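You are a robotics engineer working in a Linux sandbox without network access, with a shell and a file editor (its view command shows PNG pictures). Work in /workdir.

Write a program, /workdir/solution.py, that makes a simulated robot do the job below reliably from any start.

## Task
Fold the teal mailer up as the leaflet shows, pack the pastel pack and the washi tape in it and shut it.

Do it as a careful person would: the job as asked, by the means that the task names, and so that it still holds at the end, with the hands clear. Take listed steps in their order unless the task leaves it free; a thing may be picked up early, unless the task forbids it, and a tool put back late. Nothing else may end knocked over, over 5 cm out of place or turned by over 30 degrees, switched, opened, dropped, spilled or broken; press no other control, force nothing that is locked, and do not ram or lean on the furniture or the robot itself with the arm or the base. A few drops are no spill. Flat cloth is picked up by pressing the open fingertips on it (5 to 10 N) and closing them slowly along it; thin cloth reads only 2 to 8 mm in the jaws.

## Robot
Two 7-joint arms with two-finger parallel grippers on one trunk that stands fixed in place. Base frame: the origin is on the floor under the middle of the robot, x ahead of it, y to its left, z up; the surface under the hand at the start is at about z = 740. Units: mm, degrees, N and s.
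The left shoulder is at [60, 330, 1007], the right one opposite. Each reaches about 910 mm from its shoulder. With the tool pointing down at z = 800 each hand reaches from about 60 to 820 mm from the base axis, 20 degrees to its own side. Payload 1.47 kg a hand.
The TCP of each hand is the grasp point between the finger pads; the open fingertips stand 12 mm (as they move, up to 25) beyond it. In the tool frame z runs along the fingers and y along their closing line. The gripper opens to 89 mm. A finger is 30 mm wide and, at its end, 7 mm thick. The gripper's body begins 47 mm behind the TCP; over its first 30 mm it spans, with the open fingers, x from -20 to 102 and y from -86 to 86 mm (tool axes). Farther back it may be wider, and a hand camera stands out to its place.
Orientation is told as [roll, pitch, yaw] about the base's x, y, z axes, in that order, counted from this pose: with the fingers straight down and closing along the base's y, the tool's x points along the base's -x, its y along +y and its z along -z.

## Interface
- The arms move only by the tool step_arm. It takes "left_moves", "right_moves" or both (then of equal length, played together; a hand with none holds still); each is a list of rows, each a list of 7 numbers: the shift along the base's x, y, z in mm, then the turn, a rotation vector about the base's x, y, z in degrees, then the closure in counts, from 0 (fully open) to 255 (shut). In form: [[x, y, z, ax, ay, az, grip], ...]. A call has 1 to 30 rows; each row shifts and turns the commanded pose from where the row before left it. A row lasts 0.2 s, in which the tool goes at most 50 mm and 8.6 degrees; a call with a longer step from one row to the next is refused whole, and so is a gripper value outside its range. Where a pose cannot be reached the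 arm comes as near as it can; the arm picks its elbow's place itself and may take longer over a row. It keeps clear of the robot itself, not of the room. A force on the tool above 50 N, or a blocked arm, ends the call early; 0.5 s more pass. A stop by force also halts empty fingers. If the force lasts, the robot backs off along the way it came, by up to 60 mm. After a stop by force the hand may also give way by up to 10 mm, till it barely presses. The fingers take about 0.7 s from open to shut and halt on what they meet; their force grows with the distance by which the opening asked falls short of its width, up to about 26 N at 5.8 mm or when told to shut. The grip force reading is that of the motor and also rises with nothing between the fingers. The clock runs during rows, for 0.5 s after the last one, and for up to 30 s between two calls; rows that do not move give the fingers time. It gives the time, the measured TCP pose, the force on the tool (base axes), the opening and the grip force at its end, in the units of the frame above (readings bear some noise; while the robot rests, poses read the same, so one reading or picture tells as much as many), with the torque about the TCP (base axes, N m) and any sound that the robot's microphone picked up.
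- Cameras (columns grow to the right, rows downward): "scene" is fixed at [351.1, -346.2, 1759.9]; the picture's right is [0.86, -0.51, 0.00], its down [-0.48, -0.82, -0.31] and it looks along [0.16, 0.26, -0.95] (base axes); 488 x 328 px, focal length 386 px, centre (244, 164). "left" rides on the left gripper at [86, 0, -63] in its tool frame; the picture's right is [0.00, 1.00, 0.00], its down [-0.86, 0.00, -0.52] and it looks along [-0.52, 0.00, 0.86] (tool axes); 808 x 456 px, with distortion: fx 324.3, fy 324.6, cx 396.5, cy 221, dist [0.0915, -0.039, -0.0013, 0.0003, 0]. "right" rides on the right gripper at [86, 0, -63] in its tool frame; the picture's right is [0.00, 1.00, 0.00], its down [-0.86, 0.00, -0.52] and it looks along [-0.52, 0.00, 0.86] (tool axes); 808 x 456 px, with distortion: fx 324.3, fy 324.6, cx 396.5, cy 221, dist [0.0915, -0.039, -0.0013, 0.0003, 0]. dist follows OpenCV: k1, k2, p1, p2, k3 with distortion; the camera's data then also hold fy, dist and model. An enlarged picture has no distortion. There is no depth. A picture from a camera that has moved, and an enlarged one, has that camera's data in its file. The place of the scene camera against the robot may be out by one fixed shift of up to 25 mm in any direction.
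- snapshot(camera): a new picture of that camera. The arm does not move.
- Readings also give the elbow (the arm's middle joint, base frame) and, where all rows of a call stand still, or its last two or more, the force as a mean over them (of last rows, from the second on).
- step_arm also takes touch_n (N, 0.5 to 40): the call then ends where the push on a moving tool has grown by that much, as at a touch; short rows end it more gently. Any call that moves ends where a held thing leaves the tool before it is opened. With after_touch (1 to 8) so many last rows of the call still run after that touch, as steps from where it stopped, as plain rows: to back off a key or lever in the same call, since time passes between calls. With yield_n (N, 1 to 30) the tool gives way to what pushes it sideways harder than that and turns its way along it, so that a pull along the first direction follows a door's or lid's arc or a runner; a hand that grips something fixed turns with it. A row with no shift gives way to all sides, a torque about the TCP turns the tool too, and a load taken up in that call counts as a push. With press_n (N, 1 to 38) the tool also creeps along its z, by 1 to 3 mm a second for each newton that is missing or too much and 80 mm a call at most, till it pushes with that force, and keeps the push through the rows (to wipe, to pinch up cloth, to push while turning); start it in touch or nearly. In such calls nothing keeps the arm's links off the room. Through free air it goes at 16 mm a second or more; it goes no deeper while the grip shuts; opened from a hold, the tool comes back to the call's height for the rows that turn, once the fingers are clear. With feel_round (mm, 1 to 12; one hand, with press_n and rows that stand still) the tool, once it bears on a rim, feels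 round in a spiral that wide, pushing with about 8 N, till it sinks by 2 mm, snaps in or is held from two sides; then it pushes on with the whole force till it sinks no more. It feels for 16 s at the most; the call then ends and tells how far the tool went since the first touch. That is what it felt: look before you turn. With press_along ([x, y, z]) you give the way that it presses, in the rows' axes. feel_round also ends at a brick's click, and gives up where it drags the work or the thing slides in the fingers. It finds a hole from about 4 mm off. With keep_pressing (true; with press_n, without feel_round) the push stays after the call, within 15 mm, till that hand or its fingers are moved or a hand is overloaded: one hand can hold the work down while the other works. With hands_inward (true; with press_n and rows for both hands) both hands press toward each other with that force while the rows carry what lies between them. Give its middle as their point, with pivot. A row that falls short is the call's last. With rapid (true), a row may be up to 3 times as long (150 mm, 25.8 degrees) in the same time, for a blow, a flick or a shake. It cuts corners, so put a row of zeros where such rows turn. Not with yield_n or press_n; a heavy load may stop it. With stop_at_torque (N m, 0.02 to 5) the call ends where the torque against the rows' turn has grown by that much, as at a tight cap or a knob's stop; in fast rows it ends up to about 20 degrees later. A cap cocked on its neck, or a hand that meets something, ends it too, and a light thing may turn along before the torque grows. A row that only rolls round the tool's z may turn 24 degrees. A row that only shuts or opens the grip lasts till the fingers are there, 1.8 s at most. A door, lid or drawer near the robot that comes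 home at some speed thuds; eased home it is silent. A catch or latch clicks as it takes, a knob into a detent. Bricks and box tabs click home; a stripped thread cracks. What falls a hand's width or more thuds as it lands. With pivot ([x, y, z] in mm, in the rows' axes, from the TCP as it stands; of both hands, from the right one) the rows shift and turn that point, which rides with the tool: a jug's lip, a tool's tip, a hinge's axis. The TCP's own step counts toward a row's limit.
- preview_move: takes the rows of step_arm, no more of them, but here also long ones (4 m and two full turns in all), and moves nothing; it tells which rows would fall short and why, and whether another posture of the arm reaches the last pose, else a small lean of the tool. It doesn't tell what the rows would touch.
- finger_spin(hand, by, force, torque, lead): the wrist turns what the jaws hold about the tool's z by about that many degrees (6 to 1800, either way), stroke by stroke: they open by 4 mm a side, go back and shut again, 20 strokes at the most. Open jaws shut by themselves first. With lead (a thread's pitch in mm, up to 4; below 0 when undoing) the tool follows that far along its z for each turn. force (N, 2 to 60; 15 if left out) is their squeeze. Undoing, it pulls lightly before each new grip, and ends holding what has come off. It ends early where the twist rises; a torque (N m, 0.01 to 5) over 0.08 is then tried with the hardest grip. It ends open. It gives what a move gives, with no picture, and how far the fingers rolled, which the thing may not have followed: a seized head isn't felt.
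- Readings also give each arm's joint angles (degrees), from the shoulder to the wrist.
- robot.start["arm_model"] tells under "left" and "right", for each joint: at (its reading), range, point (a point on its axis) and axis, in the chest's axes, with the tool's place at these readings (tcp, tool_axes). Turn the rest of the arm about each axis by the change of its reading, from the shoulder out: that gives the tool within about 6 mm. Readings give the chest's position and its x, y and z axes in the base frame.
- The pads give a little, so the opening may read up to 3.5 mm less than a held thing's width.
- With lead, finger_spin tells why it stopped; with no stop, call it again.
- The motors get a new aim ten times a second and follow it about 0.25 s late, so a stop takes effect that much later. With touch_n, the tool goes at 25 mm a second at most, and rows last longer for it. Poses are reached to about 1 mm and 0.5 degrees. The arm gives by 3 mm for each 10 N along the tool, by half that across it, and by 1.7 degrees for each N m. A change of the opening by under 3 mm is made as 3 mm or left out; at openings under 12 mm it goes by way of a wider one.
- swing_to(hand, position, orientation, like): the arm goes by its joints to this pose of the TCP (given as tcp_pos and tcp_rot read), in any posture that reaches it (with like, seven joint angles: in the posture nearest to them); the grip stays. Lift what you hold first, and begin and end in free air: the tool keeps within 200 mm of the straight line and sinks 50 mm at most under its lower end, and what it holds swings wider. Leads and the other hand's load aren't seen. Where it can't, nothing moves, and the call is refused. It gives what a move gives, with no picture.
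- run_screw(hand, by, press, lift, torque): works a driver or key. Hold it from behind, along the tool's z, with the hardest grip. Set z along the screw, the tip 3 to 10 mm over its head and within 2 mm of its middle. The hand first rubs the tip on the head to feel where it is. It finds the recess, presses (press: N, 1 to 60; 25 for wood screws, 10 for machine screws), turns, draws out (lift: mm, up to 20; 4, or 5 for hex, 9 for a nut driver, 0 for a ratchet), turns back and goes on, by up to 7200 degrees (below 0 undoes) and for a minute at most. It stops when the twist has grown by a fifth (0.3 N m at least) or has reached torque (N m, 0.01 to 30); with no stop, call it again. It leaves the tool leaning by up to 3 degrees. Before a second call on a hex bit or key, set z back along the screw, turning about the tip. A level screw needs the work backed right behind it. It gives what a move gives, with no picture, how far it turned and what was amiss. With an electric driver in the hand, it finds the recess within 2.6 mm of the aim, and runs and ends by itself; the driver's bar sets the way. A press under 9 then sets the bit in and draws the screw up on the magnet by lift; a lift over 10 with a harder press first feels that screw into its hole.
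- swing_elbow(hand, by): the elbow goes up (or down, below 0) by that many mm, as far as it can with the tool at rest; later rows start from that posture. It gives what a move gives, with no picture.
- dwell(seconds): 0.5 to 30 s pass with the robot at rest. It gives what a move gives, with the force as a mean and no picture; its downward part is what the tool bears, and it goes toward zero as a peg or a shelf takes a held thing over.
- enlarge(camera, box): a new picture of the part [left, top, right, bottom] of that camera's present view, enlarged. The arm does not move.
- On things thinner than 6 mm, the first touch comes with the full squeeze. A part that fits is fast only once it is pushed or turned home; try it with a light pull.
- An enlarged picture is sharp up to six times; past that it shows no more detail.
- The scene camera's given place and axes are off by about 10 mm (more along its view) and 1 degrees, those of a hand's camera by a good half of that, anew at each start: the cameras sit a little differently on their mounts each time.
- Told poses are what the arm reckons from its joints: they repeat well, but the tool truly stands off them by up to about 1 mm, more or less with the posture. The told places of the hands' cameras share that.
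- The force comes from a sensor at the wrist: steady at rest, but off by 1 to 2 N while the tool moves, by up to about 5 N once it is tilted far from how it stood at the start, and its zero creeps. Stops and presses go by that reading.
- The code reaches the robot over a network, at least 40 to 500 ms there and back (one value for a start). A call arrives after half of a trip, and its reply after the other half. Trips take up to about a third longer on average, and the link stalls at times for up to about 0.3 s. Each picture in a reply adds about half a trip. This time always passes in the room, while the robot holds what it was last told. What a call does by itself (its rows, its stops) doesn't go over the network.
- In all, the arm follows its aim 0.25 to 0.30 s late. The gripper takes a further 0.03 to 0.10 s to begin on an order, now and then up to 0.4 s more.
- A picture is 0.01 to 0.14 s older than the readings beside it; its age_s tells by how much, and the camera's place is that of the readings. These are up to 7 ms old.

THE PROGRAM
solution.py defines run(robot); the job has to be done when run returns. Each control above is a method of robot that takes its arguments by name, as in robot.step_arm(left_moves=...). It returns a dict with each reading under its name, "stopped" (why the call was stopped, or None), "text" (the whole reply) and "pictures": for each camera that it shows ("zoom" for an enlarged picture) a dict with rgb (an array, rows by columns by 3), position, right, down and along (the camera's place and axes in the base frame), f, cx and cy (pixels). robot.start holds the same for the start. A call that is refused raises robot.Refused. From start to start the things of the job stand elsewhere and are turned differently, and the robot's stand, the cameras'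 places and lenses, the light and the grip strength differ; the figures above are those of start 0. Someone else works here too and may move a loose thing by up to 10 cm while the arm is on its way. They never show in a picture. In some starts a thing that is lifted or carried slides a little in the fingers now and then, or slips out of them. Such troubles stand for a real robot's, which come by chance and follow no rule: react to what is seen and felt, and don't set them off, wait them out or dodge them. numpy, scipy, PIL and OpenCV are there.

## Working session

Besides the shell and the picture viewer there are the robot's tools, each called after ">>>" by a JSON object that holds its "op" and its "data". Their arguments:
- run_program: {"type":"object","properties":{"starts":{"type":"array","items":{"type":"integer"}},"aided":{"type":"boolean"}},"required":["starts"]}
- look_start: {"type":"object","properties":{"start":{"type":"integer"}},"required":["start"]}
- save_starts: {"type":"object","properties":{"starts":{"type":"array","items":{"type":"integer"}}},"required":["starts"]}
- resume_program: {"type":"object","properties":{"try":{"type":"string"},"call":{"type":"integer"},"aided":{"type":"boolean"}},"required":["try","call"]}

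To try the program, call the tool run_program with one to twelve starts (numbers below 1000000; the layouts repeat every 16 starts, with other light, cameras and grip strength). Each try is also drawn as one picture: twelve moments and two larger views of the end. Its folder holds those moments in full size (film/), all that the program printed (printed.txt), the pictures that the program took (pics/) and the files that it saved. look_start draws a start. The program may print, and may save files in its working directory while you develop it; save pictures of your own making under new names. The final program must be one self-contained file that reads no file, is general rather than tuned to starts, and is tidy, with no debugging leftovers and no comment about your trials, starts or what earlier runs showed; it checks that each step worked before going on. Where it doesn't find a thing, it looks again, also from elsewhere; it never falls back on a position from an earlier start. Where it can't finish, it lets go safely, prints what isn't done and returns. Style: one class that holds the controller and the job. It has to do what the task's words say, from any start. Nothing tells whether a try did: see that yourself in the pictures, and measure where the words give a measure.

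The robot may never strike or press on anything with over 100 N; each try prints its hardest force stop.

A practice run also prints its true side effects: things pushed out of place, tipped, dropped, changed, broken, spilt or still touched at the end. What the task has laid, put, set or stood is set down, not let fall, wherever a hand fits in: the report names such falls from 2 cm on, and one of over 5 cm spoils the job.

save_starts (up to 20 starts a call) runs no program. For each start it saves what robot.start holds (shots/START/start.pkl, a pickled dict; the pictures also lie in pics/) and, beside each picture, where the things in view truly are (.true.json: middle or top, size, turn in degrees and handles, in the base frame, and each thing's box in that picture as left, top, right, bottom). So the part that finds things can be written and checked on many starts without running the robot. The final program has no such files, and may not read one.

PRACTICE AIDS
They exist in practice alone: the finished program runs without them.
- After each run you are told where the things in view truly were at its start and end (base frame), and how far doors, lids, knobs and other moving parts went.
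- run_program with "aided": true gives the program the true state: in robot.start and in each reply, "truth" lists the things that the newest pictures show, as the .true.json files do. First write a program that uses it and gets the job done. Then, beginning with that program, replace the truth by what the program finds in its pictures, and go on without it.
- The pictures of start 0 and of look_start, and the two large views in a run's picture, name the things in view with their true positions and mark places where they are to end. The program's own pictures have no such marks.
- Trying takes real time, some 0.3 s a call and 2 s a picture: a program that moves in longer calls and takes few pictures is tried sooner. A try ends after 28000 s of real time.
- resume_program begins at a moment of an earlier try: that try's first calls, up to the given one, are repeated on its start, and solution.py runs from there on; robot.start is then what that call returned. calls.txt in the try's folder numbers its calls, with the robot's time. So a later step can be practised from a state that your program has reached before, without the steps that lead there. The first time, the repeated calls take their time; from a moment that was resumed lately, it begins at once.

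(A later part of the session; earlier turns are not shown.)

```bash
cd /workdir && ls && cat build.sh && wc -l src/*.py && cat src/00_head.py src/10_motion.py
```

```text
__pycache__
build.sh
cal.py
dev.py
ds.py
e1.py
e10.py
e11.py
e12.py
e13.py
e14.py
e15.py
e16.py
e17.py
e18.py
e2.py
e3.py
e4.py
e5.py
e6.py
e7.py
e8.py
e9.py
exp.py
fv.py
fv2.py
lg.sh
lib0.py
lib1.py
lib2.py
lib3.py
lib4.py
mk.sh
mont.py
mounts.pkl
nt.sh
pics
probe.txt
runs
shots
solution.py
src
start0
tab.py
tmp.png
topv.py
vis.py
vt.py
vt2.py
#!/bin/bash
# build.sh final | dev | <experiment file>
cd /workdir
if [ "$1" = final ]; then cat src/*.py > solution.py
elif [ "$1" = dev ]; then { cat src/[0-8]*.py dev.py; printf 'def run(robot):\n    dev(robot).run()\n'; } > solution.py
else cat src/[0-8]*.py dev.py "$1" > solution.py; fi
python -m py_compile solution.py && wc -l solution.py
  181 src/00_head.py
  176 src/10_motion.py
  180 src/20_see.py
  148 src/30_lay.py
  155 src/40_fold.py
  126 src/50_pack.py
   80 src/60_shut.py
    2 src/90_run.py
 1048 total
"""Fold the teal mailer, pack the pastel pack and the washi tape in it and shut it.

Units are mm, degrees, N and s. The mailer's frame has its origin under the middle of its base,
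u along the front wall, v toward the lid and z up from the table. A side, and the hand on that side,
is k = -1 (left) or +1 (right); s = k * u is the distance toward a hand's own side.
"""
from contextlib import suppress

import cv2
import numpy as np
from scipy.optimize import least_squares, minimize
from scipy.spatial.transform import Rotation

# ---- Robot
HAND = {-1: "left", 1: "right"}
LEAD = -1                       # the hand that takes the front wall first
OPEN = 88.8                     # widest opening of the jaws
FINGERS_DOWN = np.diag([-1.0, 1.0, -1.0])

# ---- Table
TABLE = 740.0
SQUARE = -90.0                  # the mailer's heading with its front wall toward the robot
ROBOT = (0.0, 0.0, SQUARE)      # the base frame, told like the mailer's
WORK_X, WORK_Y = 480.0, 43.0 * LEAD

# ---- Mailer
CARD = 2.5
HALF_DEPTH = 61.5               # from the base's middle to the front and back creases
WALL = 63.5
NOTCH = (160.5, 79.5)           # where a fingertip fits between an ear and a side flap
PINCH = WALL - 26               # from the fingertips that hold the front wall to its crease
# Right half of the flat blank's outline, from the front edge round to the end of the tuck flap.
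OUTLINE = [(0, -125), (95.5, -125), (128, -121), (153.5, -107), (153.5, -64.5), (166, -59.5), (230.5, -56.5),
           (230.5, 56.5), (166, 59.5), (153.5, 64.5), (153.5, 107), (128, 121), (90, 125), (106, 133),
           (119, 144), (129, 157), (142, 178), (142, 220), (88, 238.5), (83, 248), (83, 284), (78, 294),
           (68, 301.5), (60, 303.5), (0, 303.5)]

# ---- Things to pack
PACK, TAPE = "pastel pack", "washi tape"
SIZE = {PACK: (50.0, 100.0), TAPE: (47.0, 47.0)}
HEIGHT = 18.0
GRIP_SHIFT = {PACK: 14.0, TAPE: 0.0}    # the pack is taken off its middle, so that the wrist stays clear of the lid
LIKENESS = 0.56                         # least correlation with the pattern of a thing's top face
STRIPES = [(-17.3, (245, 205, 30)), (-10.4, (210, 45, 40)), (-3.5, (120, 60, 150)),
           (3.5, (40, 160, 150)), (10.4, (220, 180, 120)), (17.3, (40, 38, 36))]


def vec(*values):
    return np.array(values, float)


def sind(angle):
    return np.sin(np.radians(angle))


def cosd(angle):
    return np.cos(np.radians(angle))


def wrap(angle, period=360):
    return (angle + period / 2) % period - period / 2


def turned(rotvec):
    return Rotation.from_rotvec(rotvec, degrees=True).as_matrix()


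def placed(frame, points):
    """Base-frame places of points that are given in a frame (x, y, heading) on the table."""
    return np.asarray(points, float) @ turned((0, 0, frame[2])).T + vec(frame[0], frame[1], TABLE)


def seen_from(frame, points):
    """The inverse of placed."""
    return (np.asarray(points, float) - vec(frame[0], frame[1], TABLE)) @ turned((0, 0, frame[2]))


def rectangle(half_u, half_v):
    return np.array([(-half_u, -half_v), (half_u, -half_v), (half_u, half_v), (-half_u, half_v)], float)


def at_height(polygon, z):
    return np.column_stack([polygon, np.full(len(polygon), z)])


def blank_outline():
    half = np.array(OUTLINE, float)
    return np.vstack([half, half[-2:0:-1] * (-1, 1)])


def edge_points(polygon, z, spacing=8.0):
    """Points along an anticlockwise polygon at height z, clear of its corners, and their outward normals."""
    points, normals = [], []
    for a, b in zip(polygon, np.roll(polygon, -1, axis=0)):
        length = np.linalg.norm(b - a)
        along = (b - a) / length
        for step in np.linspace(7, length - 7, int(length / spacing)) if length > 20 else ():
            points.append((*(a + step * along), z))
            normals.append((along[1], -along[0], 0))
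    return np.array(points), np.array(normals)


def finger_reach(width):
    """How far the fingertips stand beyond the TCP at this opening: they swing on links."""
    return np.sqrt(55.0 ** 2 - (width / 2 - 8.9) ** 2) - 29.6


def tool_pose(goal):
    """TCP place and axes for a goal [place (3), yaw, lean along x and y, working point in the tool (3)]."""
    axes = turned((-goal[5], goal[4], 0)) @ turned((0, 0, goal[3])) @ FINGERS_DOWN
    return goal[:3] - axes @ goal[6:], axes


def way(s=None, v=None, z=None, **more):
    """A waypoint of a hand's working point, in the mailer's frame or in the given `frame`.

    turn: where the hand's camera stands: 0 front, 90 inward, 180 toward the lid, 270 outward.
    out, ahead: how far the hand's body leans toward its own side and toward the lid.
    finger: 1 works with the tip of the finger that is inward at turn 0, not with the middle of the tips.
    deep: works with a point that much beyond the tips.
    width: the opening; with squeeze, the jaws are told to shut on something that wide.
    What is left out stays as it is, but naming `turn` clears the leans, `finger` and `deep`.
    """
    fields = dict(out=0, ahead=0, finger=0, deep=0) if "turn" in more else {}
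    fields.update({"squeeze": False} if "width" in more else {}, s=s, v=v, z=z, **more)
    return {name: value for name, value in fields.items() if value is not None}


def project(view, points, mount=None):
    """Pixels of base-frame points in a view; the mount corrects the camera's told place and axes."""
    mount = view["mount"] if mount is None else mount
    local = ((np.asarray(points) - view["position"]) @ view["axes"] - mount[:3]) @ turned(mount[3:])
    depth = np.maximum(local[..., 2], 1e-3)
    x, y = local[..., 0] / depth, local[..., 1] / depth
    k1, k2, p1, p2, k3 = view["dist"]
    r2 = np.minimum(x * x + y * y, 2.4)
    gain = 1 + r2 * (k1 + r2 * (k2 + r2 * k3))
    x, y = x * gain + 2 * p1 * x * y + p2 * (r2 + 2 * x * x), y * gain + p1 * (r2 + 2 * y * y) + 2 * p2 * x * y
    return np.clip(np.stack([view["f"] * x + view["cx"], view["fy"] * y + view["cy"]], -1), -9999, 9999)


def sample(image, pixels, outside=0.0):
    """An image's values at a grid of pixels."""
    pixels = pixels.astype(np.float32)
    return cv2.remap(image, pixels[..., 0], pixels[..., 1], cv2.INTER_LINEAR, borderValue=(outside,) * 3)


def top_view(view, image, frame, half, step, z):
    """An image of a view as it lies on the level z, round the origin of a frame."""
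    u, v = np.meshgrid(*(np.arange(-h, h + step / 2, step) for h in half))
    return sample(image, project(view, placed(frame, np.stack([u, v, np.full_like(u, z)], -1))))


def tealness(rgb):
    """From -1 (surely not the mailer) to 1 (surely the mailer), with its brown cut edges bridged."""
    r, g, b = cv2.split(cv2.GaussianBlur(rgb.astype(np.float32), (0, 0), 0.7))
    teal = np.clip((((g + b) / 2 - r) / (r + g + b + 30) - 0.04) / 0.10, -1, 1)
    return cv2.morphologyEx(teal, cv2.MORPH_CLOSE, cv2.getStructuringElement(cv2.MORPH_ELLIPSE, (9, 9)))


def colouring(thing, rgb):
    """What a thing is matched by, little changed by shadows: pinkness for the tape, hues for the pack."""
    r, g, b = cv2.split(rgb.astype(np.float32))
    total = r + g + b + 50
    if thing == TAPE:
        return np.clip((r + b - 2 * g) / total, 0, 0.12)
    return cv2.merge([(r - g) / total, (b - g) / total, 0.15 * np.log(total / 600)])


def pattern(thing):
    """The colouring of a thing's top face, at one pixel a millimetre."""
    if thing == TAPE:
        ring = abs(np.hypot(*np.mgrid[-32:33, -32:33]) - 19.5) < 4.5
        return cv2.GaussianBlur(np.float32(ring), (0, 0), 1)
    along, across = np.mgrid[-48:49, -24:25]
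    face = np.full((*along.shape, 3), (245, 240, 225), np.uint8)
    for offset, colour in STRIPES:
        face[(abs(across - offset) < 3) & (abs(along + 7) < 25.5)] = colour
    return colouring(thing, cv2.GaussianBlur(face, (0, 0), 1))


class MailerJob:
    """The controller of both arms, and the job. A step that fails its check raises RuntimeError."""

    def __init__(self, robot):
        self.robot = robot
        self.reading = robot.start
        self.box = None             # the mailer's pose (x, y, heading)
        self.edge = None            # x of the table's front edge
        self.things = {}            # last seen pose of the pack and of the tape
        self.clicks = 0             # how many the microphone has picked up
        self.mount = {k: np.zeros(6) for k in HAND}
        self.grip = {k: dict(width=OPEN, squeeze=False, finger=0, deep=0) for k in HAND}
        self.aim = {}               # the TCP pose that the robot was last told
        self.goal = {}              # where the working point is meant to be, see tool_pose
        for k in HAND:
            self.settle(k)

    # ------------------------------------------------------------------ moving and feeling

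    def read(self, k, name):
        return np.array(self.reading[f"{HAND[k]}_{name}"], float)

    def force(self, k):
        return self.read(k, "wrist_force")

    def opening(self, k):
        return float(self.read(k, "grip_width"))

    def measured(self, k):
        axes = Rotation.from_euler("xyz", self.read(k, "tcp_rot"), degrees=True).as_matrix() @ FINGERS_DOWN
        return self.read(k, "tcp_pos"), axes

    def working_point(self, k):
        grip = self.grip[k]
        return vec(0, k * grip["finger"] * grip["width"] / 2, finger_reach(grip["width"]) + grip["deep"])

    def tip(self, k):
        """Where the working point truly is, in the base frame."""
        place, axes = self.measured(k)
        return place + axes @ self.working_point(k)

    def height(self, k):
        return self.tip(k)[2] - TABLE

    def settle(self, k):
        """Take the measured pose as both the commanded and the wanted one."""
        self.aim[k] = self.measured(k)
        axes = self.aim[k][1]
        back = -axes[:, 2]
        lean = back[:2] * np.degrees(np.arccos(min(back[2], 1.0))) / max(np.linalg.norm(back[:2]), 1e-9)
        upright = turned((lean[1], -lean[0], 0)) @ axes @ FINGERS_DOWN
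        near = self.goal[k][3] if k in self.goal else 0.0
        yaw = near + wrap(np.degrees(np.arctan2(upright[1, 0], upright[0, 0])) - near)
        self.goal[k] = np.r_[self.tip(k), yaw, lean, self.working_point(k)]

    def next_goal(self, k, goal, waypoint):
        """The goal that a waypoint makes of the one before it."""
        frame = waypoint.get("frame", self.box)
        self.grip[k].update({name: waypoint[name] for name in self.grip[k] if name in waypoint})
        twist, axes = wrap(frame[2] - SQUARE), turned((0, 0, frame[2]))[:2, :2]
        u, v, z = seen_from(frame, goal[:3])
        lean_u, lean_v = goal[4:6] @ axes
        f = {**dict(s=k * u, v=v, z=z, turn=k * (twist - goal[3]), out=k * lean_u, ahead=lean_v), **waypoint}
        return np.r_[placed(frame, (k * f["s"], f["v"], f["z"])), twist - k * f["turn"],
                     axes @ (k * f["out"], f["ahead"]), self.working_point(k)]

    def closure(self, k):
        return 255 if self.grip[k]["squeeze"] else int(round(255 * (1 - self.grip[k]["width"] / OPEN)))

    def move(self, k, *waypoints, **options):
        return self.move_both({k: waypoints}, **options)

    def move_both(self, paths, step=38, **options):
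        """Lead the hands through their waypoints together; True if a touch that was asked for ended it."""
        targets = []
        if any(np.linalg.norm(tool_pose(self.goal[k])[0] - self.aim[k][0]) > 2 for k in HAND):
            targets.append({k: (*tool_pose(self.goal[k]), self.closure(k)) for k in HAND})
        for i in range(max(map(len, paths.values()))):
            before = dict(self.goal)
            for k, waypoints in paths.items():
                if i < len(waypoints):
                    self.goal[k] = self.next_goal(k, before[k], waypoints[i])
            change = {k: self.goal[k] - before[k] for k in HAND}
            rows = max(max(np.linalg.norm(tool_pose(self.goal[k])[0] - tool_pose(before[k])[0]) / step,
                           np.linalg.norm(change[k][3:6]) / 8) for k in HAND)
            for part in np.linspace(0, 1, max(int(np.ceil(rows - 1e-6)), 1) + 1)[1:]:
                targets.append({k: (*tool_pose(before[k] + part * change[k]), self.closure(k)) for k in HAND})
        return self.play(targets, list(paths), options)

    def play(self, targets, movers, options):
        """Send TCP poses and closures as rows, and deal with what stops them."""
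        while targets:
            batch, targets = targets[:30], targets[30:]
            rows = {}
            for k in HAND:
                if k in movers or np.linalg.norm(batch[-1][k][0] - self.aim[k][0]) > 1:
                    poses = [self.aim[k]] + [target[k] for target in batch]
                    rows[f"{HAND[k]}_moves"] = [
                        [*(b[0] - a[0]).tolist(), *Rotation.from_matrix(b[1] @ a[1].T).as_rotvec(degrees=True).tolist(),
                         b[2]] for a, b in zip(poses, poses[1:])]
                    self.aim[k] = poses[-1][:2]
            self.reading = self.robot.step_arm(**rows, **options)
            text = self.reading["text"]
            self.clicks += text.count("click")
            if not self.reading["stopped"] and "out of reach" not in text:
                continue
            self.aim = {k: self.measured(k) for k in HAND}
            if "left the tool" in text and not any(self.lost(k) for k in HAND):
                gaps = [sum(np.linalg.norm(target[k][0] - self.aim[k][0]) + 300 * np.linalg.norm(
                    target[k][1] - self.aim[k][1]) for k in movers) for target in batch]
                targets = batch[int(np.argmin(gaps)):] + targets
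                continue
            for k in movers:
                self.settle(k)
            if "as much as was asked" in text:
                return True
            raise RuntimeError(self.reading["stopped"] or "a pose is out of reach")
        return False

    def lost(self, k):
        """Whether a hand that should hold something has shut on nothing."""
        return self.grip[k]["squeeze"] and self.opening(k) < 0.4 * self.grip[k]["width"]

    def jaws(self, k, width, squeeze=False):
        """Open or shut the jaws with the arm at rest."""
        place, axes = tool_pose(self.goal[k])
        self.grip[k].update(width=width, squeeze=squeeze)
        self.goal[k] = np.r_[place + axes @ self.working_point(k), self.goal[k][3:6], self.working_point(k)]
        self.move(k, way(frame=ROBOT))

    def wait(self, seconds):
        self.reading = self.robot.dwell(seconds=seconds)

    def feel_down(self, k, lowest, push=3):
        """Lower a hand till it touches; its height there, or None if nothing is met."""
        return self.height(k) if self.move(k, way(z=lowest, frame=ROBOT), step=4, touch_n=push) else None

    def swing(self, k, frame, s, v, z, turn):
        """Take a hand through free air into the arm's usual posture, fingers down, with the TCP at a place."""
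        yaw = wrap(frame[2] - SQUARE) - k * turn
        self.reading = self.robot.swing_to(hand=HAND[k], position=placed(frame, (k * s, v, z)).tolist(),
                                           orientation=[0, 0, float(wrap(yaw))],
                                           like=[50, -15, -30, 120, -8, 75, float(-k * yaw - 150)])
        self.goal[k][3] = yaw
        self.settle(k)

    def let_go(self):
        """Put down what is carried, open the jaws, and draw each hand back along its fingers and up to its side."""
        for k in HAND:
            self.settle(k)
        for k in HAND:
            with suppress(RuntimeError, self.robot.Refused):
                if self.grip[k]["squeeze"] and self.opening(k) > 30:
                    self.feel_down(k, -3)
            with suppress(RuntimeError, self.robot.Refused):
                self.jaws(k, min(self.opening(k) + 10, OPEN))
                u, v, z = seen_from(ROBOT, self.goal[k][:3] - 70 * tool_pose(self.goal[k])[1][:, 2])
                if z < 280:
                    self.move(k, way(k * u, v, z, frame=ROBOT), way(z=280, out=0, ahead=0, frame=ROBOT))
                self.move(k, way(260, 430, 280, frame=ROBOT))

    def attempt(self, step, *arguments, tries=3):
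        """Do a step that looks for itself where things are; where it fails, let go and begin it again."""
        for _ in range(tries - 1):
            try:
                return step(*arguments)
            except RuntimeError as trouble:
                print(f"Trying again, as {trouble}.")
                self.let_go()
        return step(*arguments)

    @staticmethod
    def check(holds, trouble):
        if not holds:
            raise RuntimeError(trouble)
```

```bash
cd /workdir && cat src/20_see.py
```

```text
    # ------------------------------------------------------------------ seeing

    def look(self, k):
        picture = self.robot.snapshot(camera=HAND[k])["pictures"][HAND[k]]
        axes = np.array([picture["right"], picture["down"], picture["along"]], float).T
        return dict(picture, k=k, axes=axes, position=np.array(picture["position"], float), mount=self.mount[k],
                    teal=tealness(picture["rgb"]))

    @staticmethod
    def search_blank(views, step=6.0, half=(780, 660), size=56):
        """The rough pose at which the flat blank covers the most teal, or None if that is too little."""
        middle = (560, 0, SQUARE)
        teal = sum(top_view(view, view["teal"], middle, half, step, CARD) for view in views)
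        found = []
        for angle in range(-180, 180, 5):
            shape = np.zeros((2 * size + 1,) * 2, np.float32)
            corners = blank_outline() @ turned((0, 0, angle))[:2, :2].T / step + size
            cv2.fillPoly(shape, [np.int32(corners * 16)], 1, shift=4)
            _, cover, _, pixel = cv2.minMaxLoc(cv2.matchTemplate(teal, shape, cv2.TM_CCORR))
            place = placed(middle, (*((np.array(pixel) + size) * step - half), 0))
            found.append((cover / shape.sum(), place[0], place[1], wrap(angle + SQUARE)))
        return np.array(max(found)[1:]) if max(found)[0] > 0.5 else None

    @staticmethod
    def mailer_edges(view, pose, flat_sides):
        """Points and outward normals, in its frame, where the mailer stands out against the table in a view.

        flat_sides is None for the flat blank; else the walls stand, but for the sides that it lists.
        """
        if flat_sides is None:
            return edge_points(blank_outline(), CARD)
        rim = rectangle(99.5, 63)
        lid = [(u, v, z) for u in (-150, 150) for v, z in ((55, 70), (10, 250), (110, 250), (70, 70))]
        solids = [np.vstack([at_height(rim, 0), at_height(rim, 65)]), lid]
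        points, normals = map(np.vstack, zip(edge_points(rim, 0), edge_points(rim, 65)))
        for k in flat_sides:
            flap = np.array([(166, -59.5), (230.5, -56.5), (230.5, 56.5), (166, 59.5)]) * k
            solids.append(at_height(rectangle(66, 59) + (k * 164, 0), CARD))
            standing = k * normals[:, 0] < 0.5
            points, normals = map(np.vstack, zip((points[standing], normals[standing]), edge_points(flap, CARD)))
        covered = np.zeros(view["teal"].shape, np.float32)
        for solid in solids:
            cv2.fillConvexPoly(covered, cv2.convexHull(np.int32(project(view, placed(pose, solid)))), 1)
        free = sample(covered, project(view, placed(pose, points + 5 * normals))[None], 1)[0] < 0.5
        return points[free], normals[free]

    @staticmethod
    def trace(view, pose, points, normals, reach, band=8):
        """The edge points at which teal ends within reach, with their normals and the pixels of that end."""
        offsets = np.arange(-reach - band / 2, reach + band / 2 + 0.1, 0.5)
        pixels = project(view, placed(pose, points[:, None] + offsets[None, :, None] * normals[:, None]))
        sums = np.cumsum(np.pad(sample(view["teal"], pixels, np.nan), ((0, 0), (1, 0))), axis=1)
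        fall = (2 * sums[:, band:-band] - sums[:, :-2 * band] - sums[:, 2 * band:]) / band
        best, every = np.nan_to_num(fall).argmax(axis=1), np.arange(len(points))
        good = (fall[every, best] > 0.8) & (best > 0) & (best < fall.shape[1] - 1) & ~np.isnan(sums[:, -1])
        ends = (pixels[every, best + band - 1] + pixels[every, best + band]) / 2
        return points[good], normals[good], ends[good]

    def fit_mailer(self, views, pose, flat_sides=None, calibrate=False):
        """The pose that lays the mailer's edges on the pictures' edges, or None if too few of them agree.

        With calibrate, the hand cameras' mounts are fitted too: the blank is their target.
        """
        def mount(x, view):
            return x[3:9] if view["k"] < 0 else x[9:15]

        def misses(x, view, points, normals, ends):
            a, b = (project(view, placed(x[:3], p), mount(x, view))
                    for p in (points, points + np.cross((0, 0, 1), normals)))
            along, across = b - a, ends - a
            return (along[:, 0] * across[:, 1] - along[:, 1] * across[:, 0]) / np.linalg.norm(along, axis=1)

        x = np.r_[pose, self.mount[-1], self.mount[1]]
        free = 15 if calibrate else 3
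        for reach in (26, 14, 7, 4):
            traced, sought = [], 0
            for view in views:
                view = dict(view, mount=mount(x, view))
                points, normals = self.mailer_edges(view, x[:3], flat_sides)
                if len(points):
                    sought += np.isfinite(sample(view["teal"], project(view, placed(x[:3], points))[None], np.nan)).sum()
                    traced.append((view, *self.trace(view, x[:3], points, normals, reach)))
            if sum(len(part[1]) for part in traced) < 15:
                return None

            def errors(guess):
                full = np.r_[guess, x[free:]]
                doubt = full[3:free] / np.tile((3, 3, 5, 0.3, 0.3, 0.3), 2)[:free - 3]
                return np.concatenate([misses(full, *part) for part in traced if len(part[1])] + [doubt])

            x[:free] = least_squares(errors, x[:free], loss="cauchy", f_scale=reach / 4, x_scale="jac").x
        agreeing = np.vstack([part[2][abs(misses(x, *part)) < 2.5] for part in traced if len(part[1])])
        self.quality = (len(agreeing), sought, np.linalg.eigvalsh(agreeing[:, :2].T @ agreeing[:, :2]).round())
        if len(agreeing) < 0.55 * sought or np.linalg.eigvalsh(agreeing[:, :2].T @ agreeing[:, :2])[0] < 5:
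            return None
        if calibrate:
            self.mount = {-1: x[3:9], 1: x[9:15]}
        return vec(x[0], x[1], wrap(x[2]))

    def search_box(self, view, flat_sides):
        """The rough pose of the raised mailer, within a good hand's width of where it was."""
        points, normals = self.mailer_edges(view, self.box, flat_sides)
        probes = np.concatenate([points + gap * normals for gap in (-20, -6, 6, 20)])
        signs = np.repeat((1, 1, -1, -1), len(points))
        shifts = at_height(np.mgrid[-120:121:8, -120:121:8].reshape(2, -1).T, 0)
        found = []
        for heading in self.box[2] + np.arange(-45, 46, 5):
            pixels = project(view, placed((*self.box[:2], heading), probes) + shifts[:, None])
            scores = sample(view["teal"], pixels) @ signs
            found.append((scores.max(), *(self.box[:2] + shifts[scores.argmax(), :2]), heading))
        return np.array(max(found)[1:])

    @staticmethod
    def match(view, thing, near, radius, z):
        """The likeness and the pose of what looks most like a thing's top at height z, within radius of a place."""
        image, face = colouring(thing, view["rgb"]), pattern(thing)
        half, n = (face.shape[1] // 2, face.shape[0] // 2), int(radius + 60) // 2
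        region = top_view(view, image, (*near[:2], 0), (2 * n, 2 * n), 2.0, z)
        grain = np.random.default_rng(0).normal(0, 0.004, region.shape).astype(np.float32)
        found = []
        for heading in range(0, 360, 10) if thing == PACK else (0,):
            upright = cv2.warpAffine(region, cv2.getRotationMatrix2D((n, n), heading, 1), region.shape[1::-1])
            _, score, _, pixel = cv2.minMaxLoc(cv2.matchTemplate(upright + grain, face[::2, ::2], cv2.TM_CCOEFF_NORMED))
            found.append((score, *placed((*near[:2], heading), (*(2 * (np.array(pixel) - n) + half), 0))[:2], heading))

        def unlikeness(pose):
            return -cv2.matchTemplate(top_view(view, image, pose, half, 1.0, z), face, cv2.TM_CCOEFF_NORMED)[0, 0]

        rough = np.array(max(found)[1:])
        simplex = rough + np.vstack([np.zeros(3), 2 * np.eye(3)])
        best = minimize(unlikeness, rough, method="Nelder-Mead", options=dict(initial_simplex=simplex, xatol=0.2))
        return -best.fun, *best.x

    def spot(self, views, thing, near=(560, 0), radius=600, z=HEIGHT):
        """The pose of the pack or the tape in the view that shows it best, or None."""
        likeness, *pose = max(self.match(view, thing, near, radius, z) for view in views)
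        return vec(*pose) if likeness > LIKENESS else None

    def overview(self, v=430, s=170):
        """Pictures of the table from both hands, held high."""
        for k in HAND:
            self.swing(k, ROBOT, s, v, 350, 0)
        return [self.look(k) for k in HAND]

    def find_blank(self):
        """Find the flat blank, and calibrate the hand cameras on it from two sides."""
        for v, s in ((430, 170), (380, 230), (520, 260), (430, 140)):
            views = self.overview(v, s)
            rough = self.search_blank(views)
            if rough is None:
                continue
            above = (min(rough[0] - 40, 520), np.clip(rough[1], -100, 100), SQUARE)
            self.move_both({k: [way(165, 0, 260, turn=90, frame=above)] for k in HAND})
            self.box = self.fit_mailer(views + [self.look(k) for k in HAND], rough, calibrate=True)
            if self.box is not None:
                return [dict(view, mount=self.mount[view["k"]]) for view in views]
        raise RuntimeError("the flat mailer is not to be seen")

    def find_blank_again(self):
        """Measure the flat blank's pose from where the hands are, or else from higher up."""
        views = [self.look(k) for k in HAND]
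        pose = self.fit_mailer(views, self.box)
        if pose is None:
            self.find_blank()
        else:
            self.box = pose

    def find_box(self, k, flat_sides=()):
        """Measure the raised mailer's pose with a hand that is free to rise beside it."""
        for s, v in ((40, -35), (110, -45), (10, -70), (170, -10)):
            self.move(k, way(z=280, frame=ROBOT), way(s, v, 280, turn=10, width=OPEN))
            view = self.look(k)
            pose = self.fit_mailer([view], self.box, flat_sides)
            if pose is None:
                pose = self.fit_mailer([view], self.search_box(view, flat_sides), flat_sides)
            if pose is not None:
                self.box = pose
                return view
        raise RuntimeError("the mailer is not to be seen")
```

```bash
cd /workdir && cat src/30_lay.py src/40_fold.py
```

```text
    # ------------------------------------------------------------------ laying the blank out

    def prepare(self):
        """Find everything, and lay the blank square to the robot with its front wall over the table's edge."""
        views = self.find_blank()
        self.things = {thing: self.spot(views, thing) for thing in SIZE}
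        if self.edge is None:
            self.feel_table_edge()
        for _ in range(8):
            if np.all(abs(self.box - (self.edge + 122, WORK_Y, SQUARE)) < (10, 10, 3)) and self.push_to_edge():
                return
            self.make_room()
            self.slide_blank()
        raise RuntimeError("the blank does not stay where it is laid")

    def feel_table_edge(self):
        k = LEAD
        self.move_both({k: [way(20, 245, 120, turn=90, width=0, frame=ROBOT), way(z=15, frame=ROBOT)],
                        -k: [way(260, 450, 260, turn=90, frame=ROBOT)]})
        self.check(self.feel_down(k, -10) is None, "the table is too near to work at its edge")
        self.check(self.move(k, way(v=490, frame=ROBOT), step=5, touch_n=4), "the table's edge is not felt")
        self.edge = self.tip(k)[0] + 11
        self.move(k, way(v=self.edge - 25, frame=ROBOT), way(z=120, frame=ROBOT), way(160, 400, 200, frame=ROBOT))

    def plan_slide(self, pose):
        """One slide of the blank toward its place: the left hand's notch, and the poses on the way.

        The fingertips sit in two opposite notches, whose line may stand 64 degrees from the robot's shoulders.
        """
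        spread = np.degrees(np.arctan2(NOTCH[1], NOTCH[0]))
        off = wrap(pose[2] - SQUARE)
        sense = np.sign(off) or 1.0
        if abs(off) < 93:
            notch, slant, end = vec(-NOTCH[0], sense * NOTCH[1], 0), -sense * spread, 0.0
        else:
            notch, slant, end = vec(NOTCH[0], sense * NOTCH[1], 0), sense * (spread - 180), sense * 90
        parts = np.linspace(0, 1, int(max(abs(off - end) / 4, np.linalg.norm(pose[:2] - (self.edge + 122, WORK_Y)) / 9)) + 3)
        angles = off + (end - off) * parts
        on_table = self.edge + np.maximum(np.hypot(*NOTCH) * abs(sind(angles + slant)) + 32, 122)
        shifted = np.minimum(1.6 * parts, 1)
        xs = np.maximum(pose[0] + (on_table[-1] - pose[0]) * shifted, np.minimum(on_table, max(pose[0], on_table[-1])))
        xs = np.minimum(xs, pose[0] + 12 * np.arange(len(xs)))
        return notch, np.column_stack([xs, pose[1] + (WORK_Y - pose[1]) * shifted, SQUARE + angles])

    def slide_blank(self):
        """Slide and turn the blank between two fingertips, and see where it has got to."""
        planned = self.box
        notch, poses = self.plan_slide(planned)
        stance = {k: self.notch_stance(k, -k * notch, poses) for k in HAND}

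        def in_notch(k, gap, z, frame):
            u, v, _ = -k * (notch + gap * np.sign(notch))
            return way(k * u, v, z, frame=frame, width=0, **stance[k])

        def approach(k):
            """The hands pass each other well apart, each on its own side of the blank."""
            wide = 200 - k * planned[1]
            short = max(wide + k * placed(planned, -k * notch)[1], 0)
            return [way(z=200, frame=ROBOT), way(max(-k * self.tip(k)[1], wide), frame=ROBOT),
                    in_notch(k, 12, 200, planned - (0, k * short, 0)), in_notch(k, 12, 170, planned)]

        self.move_both({k: approach(k) for k in HAND})
        self.find_blank_again()
        if np.linalg.norm(self.box[:2] - planned[:2]) > 5 or abs(wrap(self.box[2] - planned[2])) > 2:
            return
        self.move_both({k: [in_notch(k, 12, 12, planned)] for k in HAND})
        level = {k: self.feel_down(k, -10) for k in HAND}
        if all(z is not None and z < 8 for z in level.values()):
            self.move_both({k: [in_notch(k, 0, level[k] - 0.5, planned)] for k in HAND}, step=5)
            self.move_both({k: [in_notch(k, 0, level[k] - 0.5, pose) for pose in poses[1:]] for k in HAND})
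            self.box = poses[-1]
        self.move_both({k: [in_notch(k, 3, 8, self.box), in_notch(k, 3, 170, self.box)] for k in HAND})
        self.find_blank_again()

    @staticmethod
    def notch_stance(k, notch, poses):
        """How a hand stands in a notch: jaws along u, leaning along u only as far as the arm's reach needs."""
        twist = wrap(poses[len(poses) // 2, 2] - SQUARE)
        turn = 180 * round((110 + k * twist) / 180)
        for out in sorted(range(-40, 41, 4), key=abs):
            wrists = [placed(pose, notch + 272 * vec(k * sind(out), 0, 0)) for pose in poses]
            if np.linalg.norm(np.array(wrists)[:, :2] - (60, -330 * k), axis=1).max() < 675:
                break
        return dict(turn=turn, out=out)

    def push_to_edge(self):
        """Push the blank square by its back notches till its front wall overhangs the table; True if it lies so."""
        def in_notch(gap, z):
            return way(NOTCH[0] + gap, NOTCH[1] + gap, z, turn=180, width=0)

        self.move_both({k: [way(z=170, frame=ROBOT), in_notch(12, 100), in_notch(12, 8)] for k in HAND})
        level = {k: self.feel_down(k, -10) for k in HAND}
        wanted = vec(self.edge + 97, self.box[1], SQUARE)
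        if all(z is not None and z < 4 for z in level.values()):
            self.move_both({k: [way(NOTCH[0], NOTCH[1] + 9, level[k] - 0.5)] for k in HAND}, step=6)
            self.box = wanted
            self.move_both({k: [way(NOTCH[0], NOTCH[1] - 1)] for k in HAND}, step=6)
        self.move_both({k: [in_notch(3, 4), in_notch(3, 170)] for k in HAND})
        self.find_blank_again()
        if np.any(abs(self.box - wanted) > (7, 6, 1.5)):
            return False
        self.box = vec(wanted[0], self.box[1], SQUARE)
        return True

    def room_needed(self, cell=4):
        """A function that tells how far points lie from what the blank and the fingers will pass over."""
        taken = np.zeros((1200 // cell, 1600 // cell), np.uint8)

        def cells(points):
            return np.clip(np.int32((points[..., :2] + (0, 800)) / cell), 0, np.array(taken.shape) - 1)

        def take(frame, polygon):
            cv2.fillPoly(taken, [cells(placed(frame, at_height(polygon, 0)))[:, ::-1].copy()], 1)

        pose = self.box
        for _ in range(2):
            notch, poses = self.plan_slide(pose)
            for pose in poses:
                take(pose, blank_outline())
                for k in HAND:
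                    take(pose, rectangle(20, 28) + k * (notch + 6 * np.sign(notch))[:2])
        take((self.edge + 97, WORK_Y, SQUARE), blank_outline())
        take((self.work_x(), WORK_Y, SQUARE), rectangle(245, 150))
        take((self.edge + 97, WORK_Y, SQUARE), rectangle(245, 110))
        distance = cv2.distanceTransform(1 - taken, cv2.DIST_L2, 5) * cell
        return lambda points: distance[tuple(np.moveaxis(cells(points), -1, 0))]

    def work_x(self):
        return max(WORK_X, self.edge + 80)

    def make_room(self):
        """Set the pack and the tape aside if the blank or the hands need their place."""
        room = self.room_needed()
        for thing in SIZE:
            if self.things[thing] is None:
                self.find_thing(thing)
            x, y, heading = self.things[thing]
            outline = np.mgrid[-1:1:5j, -1:1:9j].reshape(2, -1).T * SIZE[thing] / 2
            outline = at_height(outline if thing == PACK else outline[np.hypot(*outline.T) < 27], 0)
            if room(placed(self.things[thing], outline)).min() > 8:
                continue
            k = -1 if y > WORK_Y else 1
            spots = [(spot_x, -k * side, heading) for spot_x in np.arange(self.edge + 80, min(self.edge + 400, 680), 15)
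                     for side in range(200, 500, 10)]
            spots = [spot for spot in spots if room(placed(spot, outline)).min() > 22]
            spots.sort(key=lambda spot: np.hypot(spot[0] - x, spot[1] - y) + 2 * max(abs(spot[1]) - abs(y), 0))
            self.attempt(self.set_aside, thing, k, spots)

    # ------------------------------------------------------------------ folding the box

    def fold_box(self):
        self.raise_front_and_back()
        self.fold_ear(-LEAD, 1)
        self.fold_ear(-LEAD, -1)
        self.hold_front(-LEAD, 65, ahead=-10)
        self.release_front(LEAD)
        self.move(LEAD, way(230, -60, 200))
        self.swing(LEAD, self.box, 240, -80, 220, 180)
        self.fold_ear(LEAD, -1)
        self.fold_ear(LEAD, 1)
        self.raise_side(LEAD)
        self.move(-LEAD, way(ahead=-15))
        self.release_front(-LEAD)
        self.gather_ears(-LEAD)
        self.roll_side(LEAD)
        self.move(-LEAD, way(z=100), way(220, 0, 150))
        self.find_box(LEAD, [-LEAD])
        self.swing(LEAD, self.box, 200, -60, 260, 270)
        self.hold_front(LEAD, 55)
        self.raise_side(-LEAD)
        self.roll_side(-LEAD)
        self.move(-LEAD, way(230, -20, 160))
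        self.release_front(LEAD)

    def raise_front_and_back(self):
        """Crease the back wall by swinging the base up and over by its front wall, then crease the front wall."""
        k, s, base = LEAD, 65, 2 * HALF_DEPTH

        def under_front(angle, depth, gap=0.0):
            v = HALF_DEPTH - (base + WALL) * cosd(angle) + depth * sind(35) - gap
            return way(s, v, (base + WALL) * sind(angle) - depth * cosd(35), turn=270, ahead=-35, finger=1, width=60)

        def swung(angle, ahead, radius=base):
            return way(s, HALF_DEPTH - radius * cosd(angle), 1.5 + radius * sind(angle), turn=270, ahead=ahead, deep=PINCH)

        self.move_both({k: [way(s + 40, -40, 90, turn=270, ahead=-10, finger=1, width=60), under_front(0, -30, 15)],
                        -k: [way(115, 100, 60, turn=180, width=OPEN)]})
        self.hold_down(-k, 115, 100)
        self.move(k, under_front(0, 18, 15), under_front(0, 18, 3), step=15)
        self.move(k, *[under_front(angle, 18 + angle / 7) for angle in np.linspace(0, 55, 13)])
        self.move(k, {**swung(55, -35), **way(width=CARD, squeeze=True)}, step=7)
        self.jaws(k, CARD, squeeze=True)
        self.check(not self.lost(k), "the front wall is not in the jaws")
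        self.move(k, *[swung(angle, angle - 90) for angle in np.linspace(55, 82, 8)])
        radius = base
        while self.force(k)[2] < 7 and radius > base - 9:
            radius -= 1.5
            self.move(k, swung(82, -8, radius))
        self.move(-k, way(115, 104, 14), way(125, 140, 60), way(260, 150, 160, turn=150))
        self.move(k, *[swung(angle, max(angle - 100, 0) / 4, radius) for angle in np.linspace(82, 132, 10)])
        self.wait(3.5)
        self.move(k, *[swung(angle, np.interp(angle, (80, 100, 132), (-35, -15, 8)), radius)
                       for angle in np.linspace(132, 80, 12)])
        self.move(k, *[way(s, HALF_DEPTH - 140 * cosd(angle), 3 + base * sind(angle), ahead=-min(angle, 45) * 7 / 9)
                       for angle in np.linspace(75, 0, 13)])
        self.box = vec(self.work_x(), self.box[1], SQUARE)
        self.move(k, way(s, -HALF_DEPTH, CARD, turn=270, deep=PINCH), step=20)
        self.move(k, way(ahead=32))
        self.wait(3.5)
        self.move(k, way(ahead=-10))
        self.check(not self.lost(k), "the front wall has left the jaws")

    def hold_down(self, k, s, v, depth=13):
        """Press the card on the table with open fingertips; the arm's give makes the force."""
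        spot = placed(self.box, (k * s, v, CARD))
        outward = vec(spot[0] - 60, spot[1] + 330 * k, 0)
        u, low_v, z = seen_from(self.box, spot - depth * (outward / np.linalg.norm(outward) / 2 + (0, 0, 1)))
        self.move(k, way(s, v, CARD + 15))
        before = self.force(k)[2]
        self.move(k, way(s, v, CARD + 2), way(k * u, low_v, z), step=7)
        self.check(self.force(k)[2] - before > 5, "the blank is not held down")

    def hold_front(self, k, s, ahead=0):
        """Pinch the front wall from above."""
        v = -HALF_DEPTH + 60 * sind(ahead)
        self.move(k, way(s + 90, v, 90, turn=270, out=8, ahead=ahead, deep=PINCH, width=40), way(s, v, 62),
                  way(s, -HALF_DEPTH, CARD))
        self.jaws(k, CARD, squeeze=True)
        self.check(1 < self.opening(k) < 7, "the front wall is not in the jaws")

    def release_front(self, k):
        self.jaws(k, 40)
        u, v, _ = seen_from(self.box, self.goal[k][:3] - 62 * tool_pose(self.goal[k])[1][:, 2])
        self.move(k, way(v=v, z=62), way(k * u + 90, v, 90))

    def crease(self, k, entry, sweep, top):
        """Push a flap round to an angle far past square and hold it there, so that it stays about square."""
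        self.move(k, *entry, *[sweep(angle) for angle in np.linspace(0, top, 15)])
        self.wait(3)
        pushing = self.force(k)
        self.move(k, *[sweep(angle) for angle in np.linspace(top, 0.45 * top, 7)])
        self.note("crease", pushing - self.force(k))

    def fold_ear(self, k, end):
        """Fold in the ear on side k of the back wall (end 1) or the front wall (end -1)."""
        crease_v, top, twist = (77, 155, 40) if end > 0 else (68, 152, 0)

        def sweep(angle):
            v = crease_v - 40 * sind(angle) + 16 * np.clip(2 * cosd(angle), -1, 1)
            return way(95.5 + 40 * cosd(angle) + 6 * sind(angle), end * v, 28, out=45,
                       turn=180 + twist * np.clip((angle - 50) / 70, 0, 1))

        entry = [way(190, end * 115, 75, turn=180, out=45, width=0), way(175, end * 115, 28), way(135, end * 115, 28)]
        self.crease(k, entry, sweep, top)
        self.move(k, way(s=190, z=75))

    def raise_side(self, k):
        """While the other hand holds the front wall, get under the side flap and crease its wall and top."""
        def under(angle, gap):
            return way(102 + 135 * cosd(angle) - gap, angle / 2 - 50, 135 * sind(angle) - gap - 4)

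        self.move(-k, way(z=66, ahead=0))
        self.move(k, way(235, -110, 90, turn=180, out=45, width=0), way(205, -100, 14), way(205, -50, 14))
        self.move(-k, way(z=CARD), step=20)
        self.move(k, under(28, 24), under(36, 21), under(45, 18), way(156, -20, 86), way(130, -10, 88), way(104, 0, 86))
        self.move(k, way(78, 0, 85), step=8)
        self.wait(2)
        self.move(k, way(102, 0, 92), way(160, 0, 100), way(190, 0, 150))

    def gather_ears(self, k):
        """Draw the front and back walls nearly upright by the ears of side k; this also holds the box.

        Walls that lean in would catch the edges of the inner wall that is to be rolled down between them.
        """
        self.move(k, way(97, 6, 100, turn=270, width=75), way(97, 6, 74))
        for width, v, z in ((75, 6, 66), (62, 3, 62), (46, 2, 57), (38, 2, 54), (31, 2, 49)):
            self.move(k, way(97, v, z, width=width))

    def roll_side(self, k):
        """Roll the inner wall down over the ears with one finger, pinch the walls together and press the tabs home."""
        def inner(s, z, width, lean=0):
            return way(s, -5, z, turn=0, out=-lean, finger=1, width=width)

        self.move(k, *[inner(s, z, 60) for s, z in ((195, 160), (195, 94), (150, 94), (68, 96), (48, 84), (42, 68),
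                                                    (43, 55), (44, 40))])
        self.move(k, inner(50, 26, 56, 5), inner(53, 22, 56, 10), inner(62, 16, 47, 10), inner(69, 16, 40, 10))
        self.check(np.linalg.norm(self.force(k)) < 12, "an inner wall jams")
        self.move(k, inner(76, 19, 32, 10), inner(82, 21, 24, 10))
        self.check(np.linalg.norm(self.force(k)) < 12, "an inner wall jams")
        clicks = self.clicks
        for pinch in (6, 5, 4):
            self.move(k, *[inner(87, 24, 16, 5)] * 2, *[inner(91, 24, pinch)] * 3)
            self.check(7 < self.opening(k) < 13, "an inner wall does not lie against its outer wall")
            self.move(k, inner(91, 7, pinch), step=3, touch_n=32)
            if self.clicks > clicks:
                break
            self.jaws(k, 16)
        self.jaws(k, 40)
        self.move(k, way(z=90))
        self.move(k, way(94, -5, 90, turn=0, width=0), way(z=72), way(z=63), way(z=56))
        self.move(k, way(z=110))
        self.check(self.clicks > clicks, "an inner wall's tabs do not click home")
```

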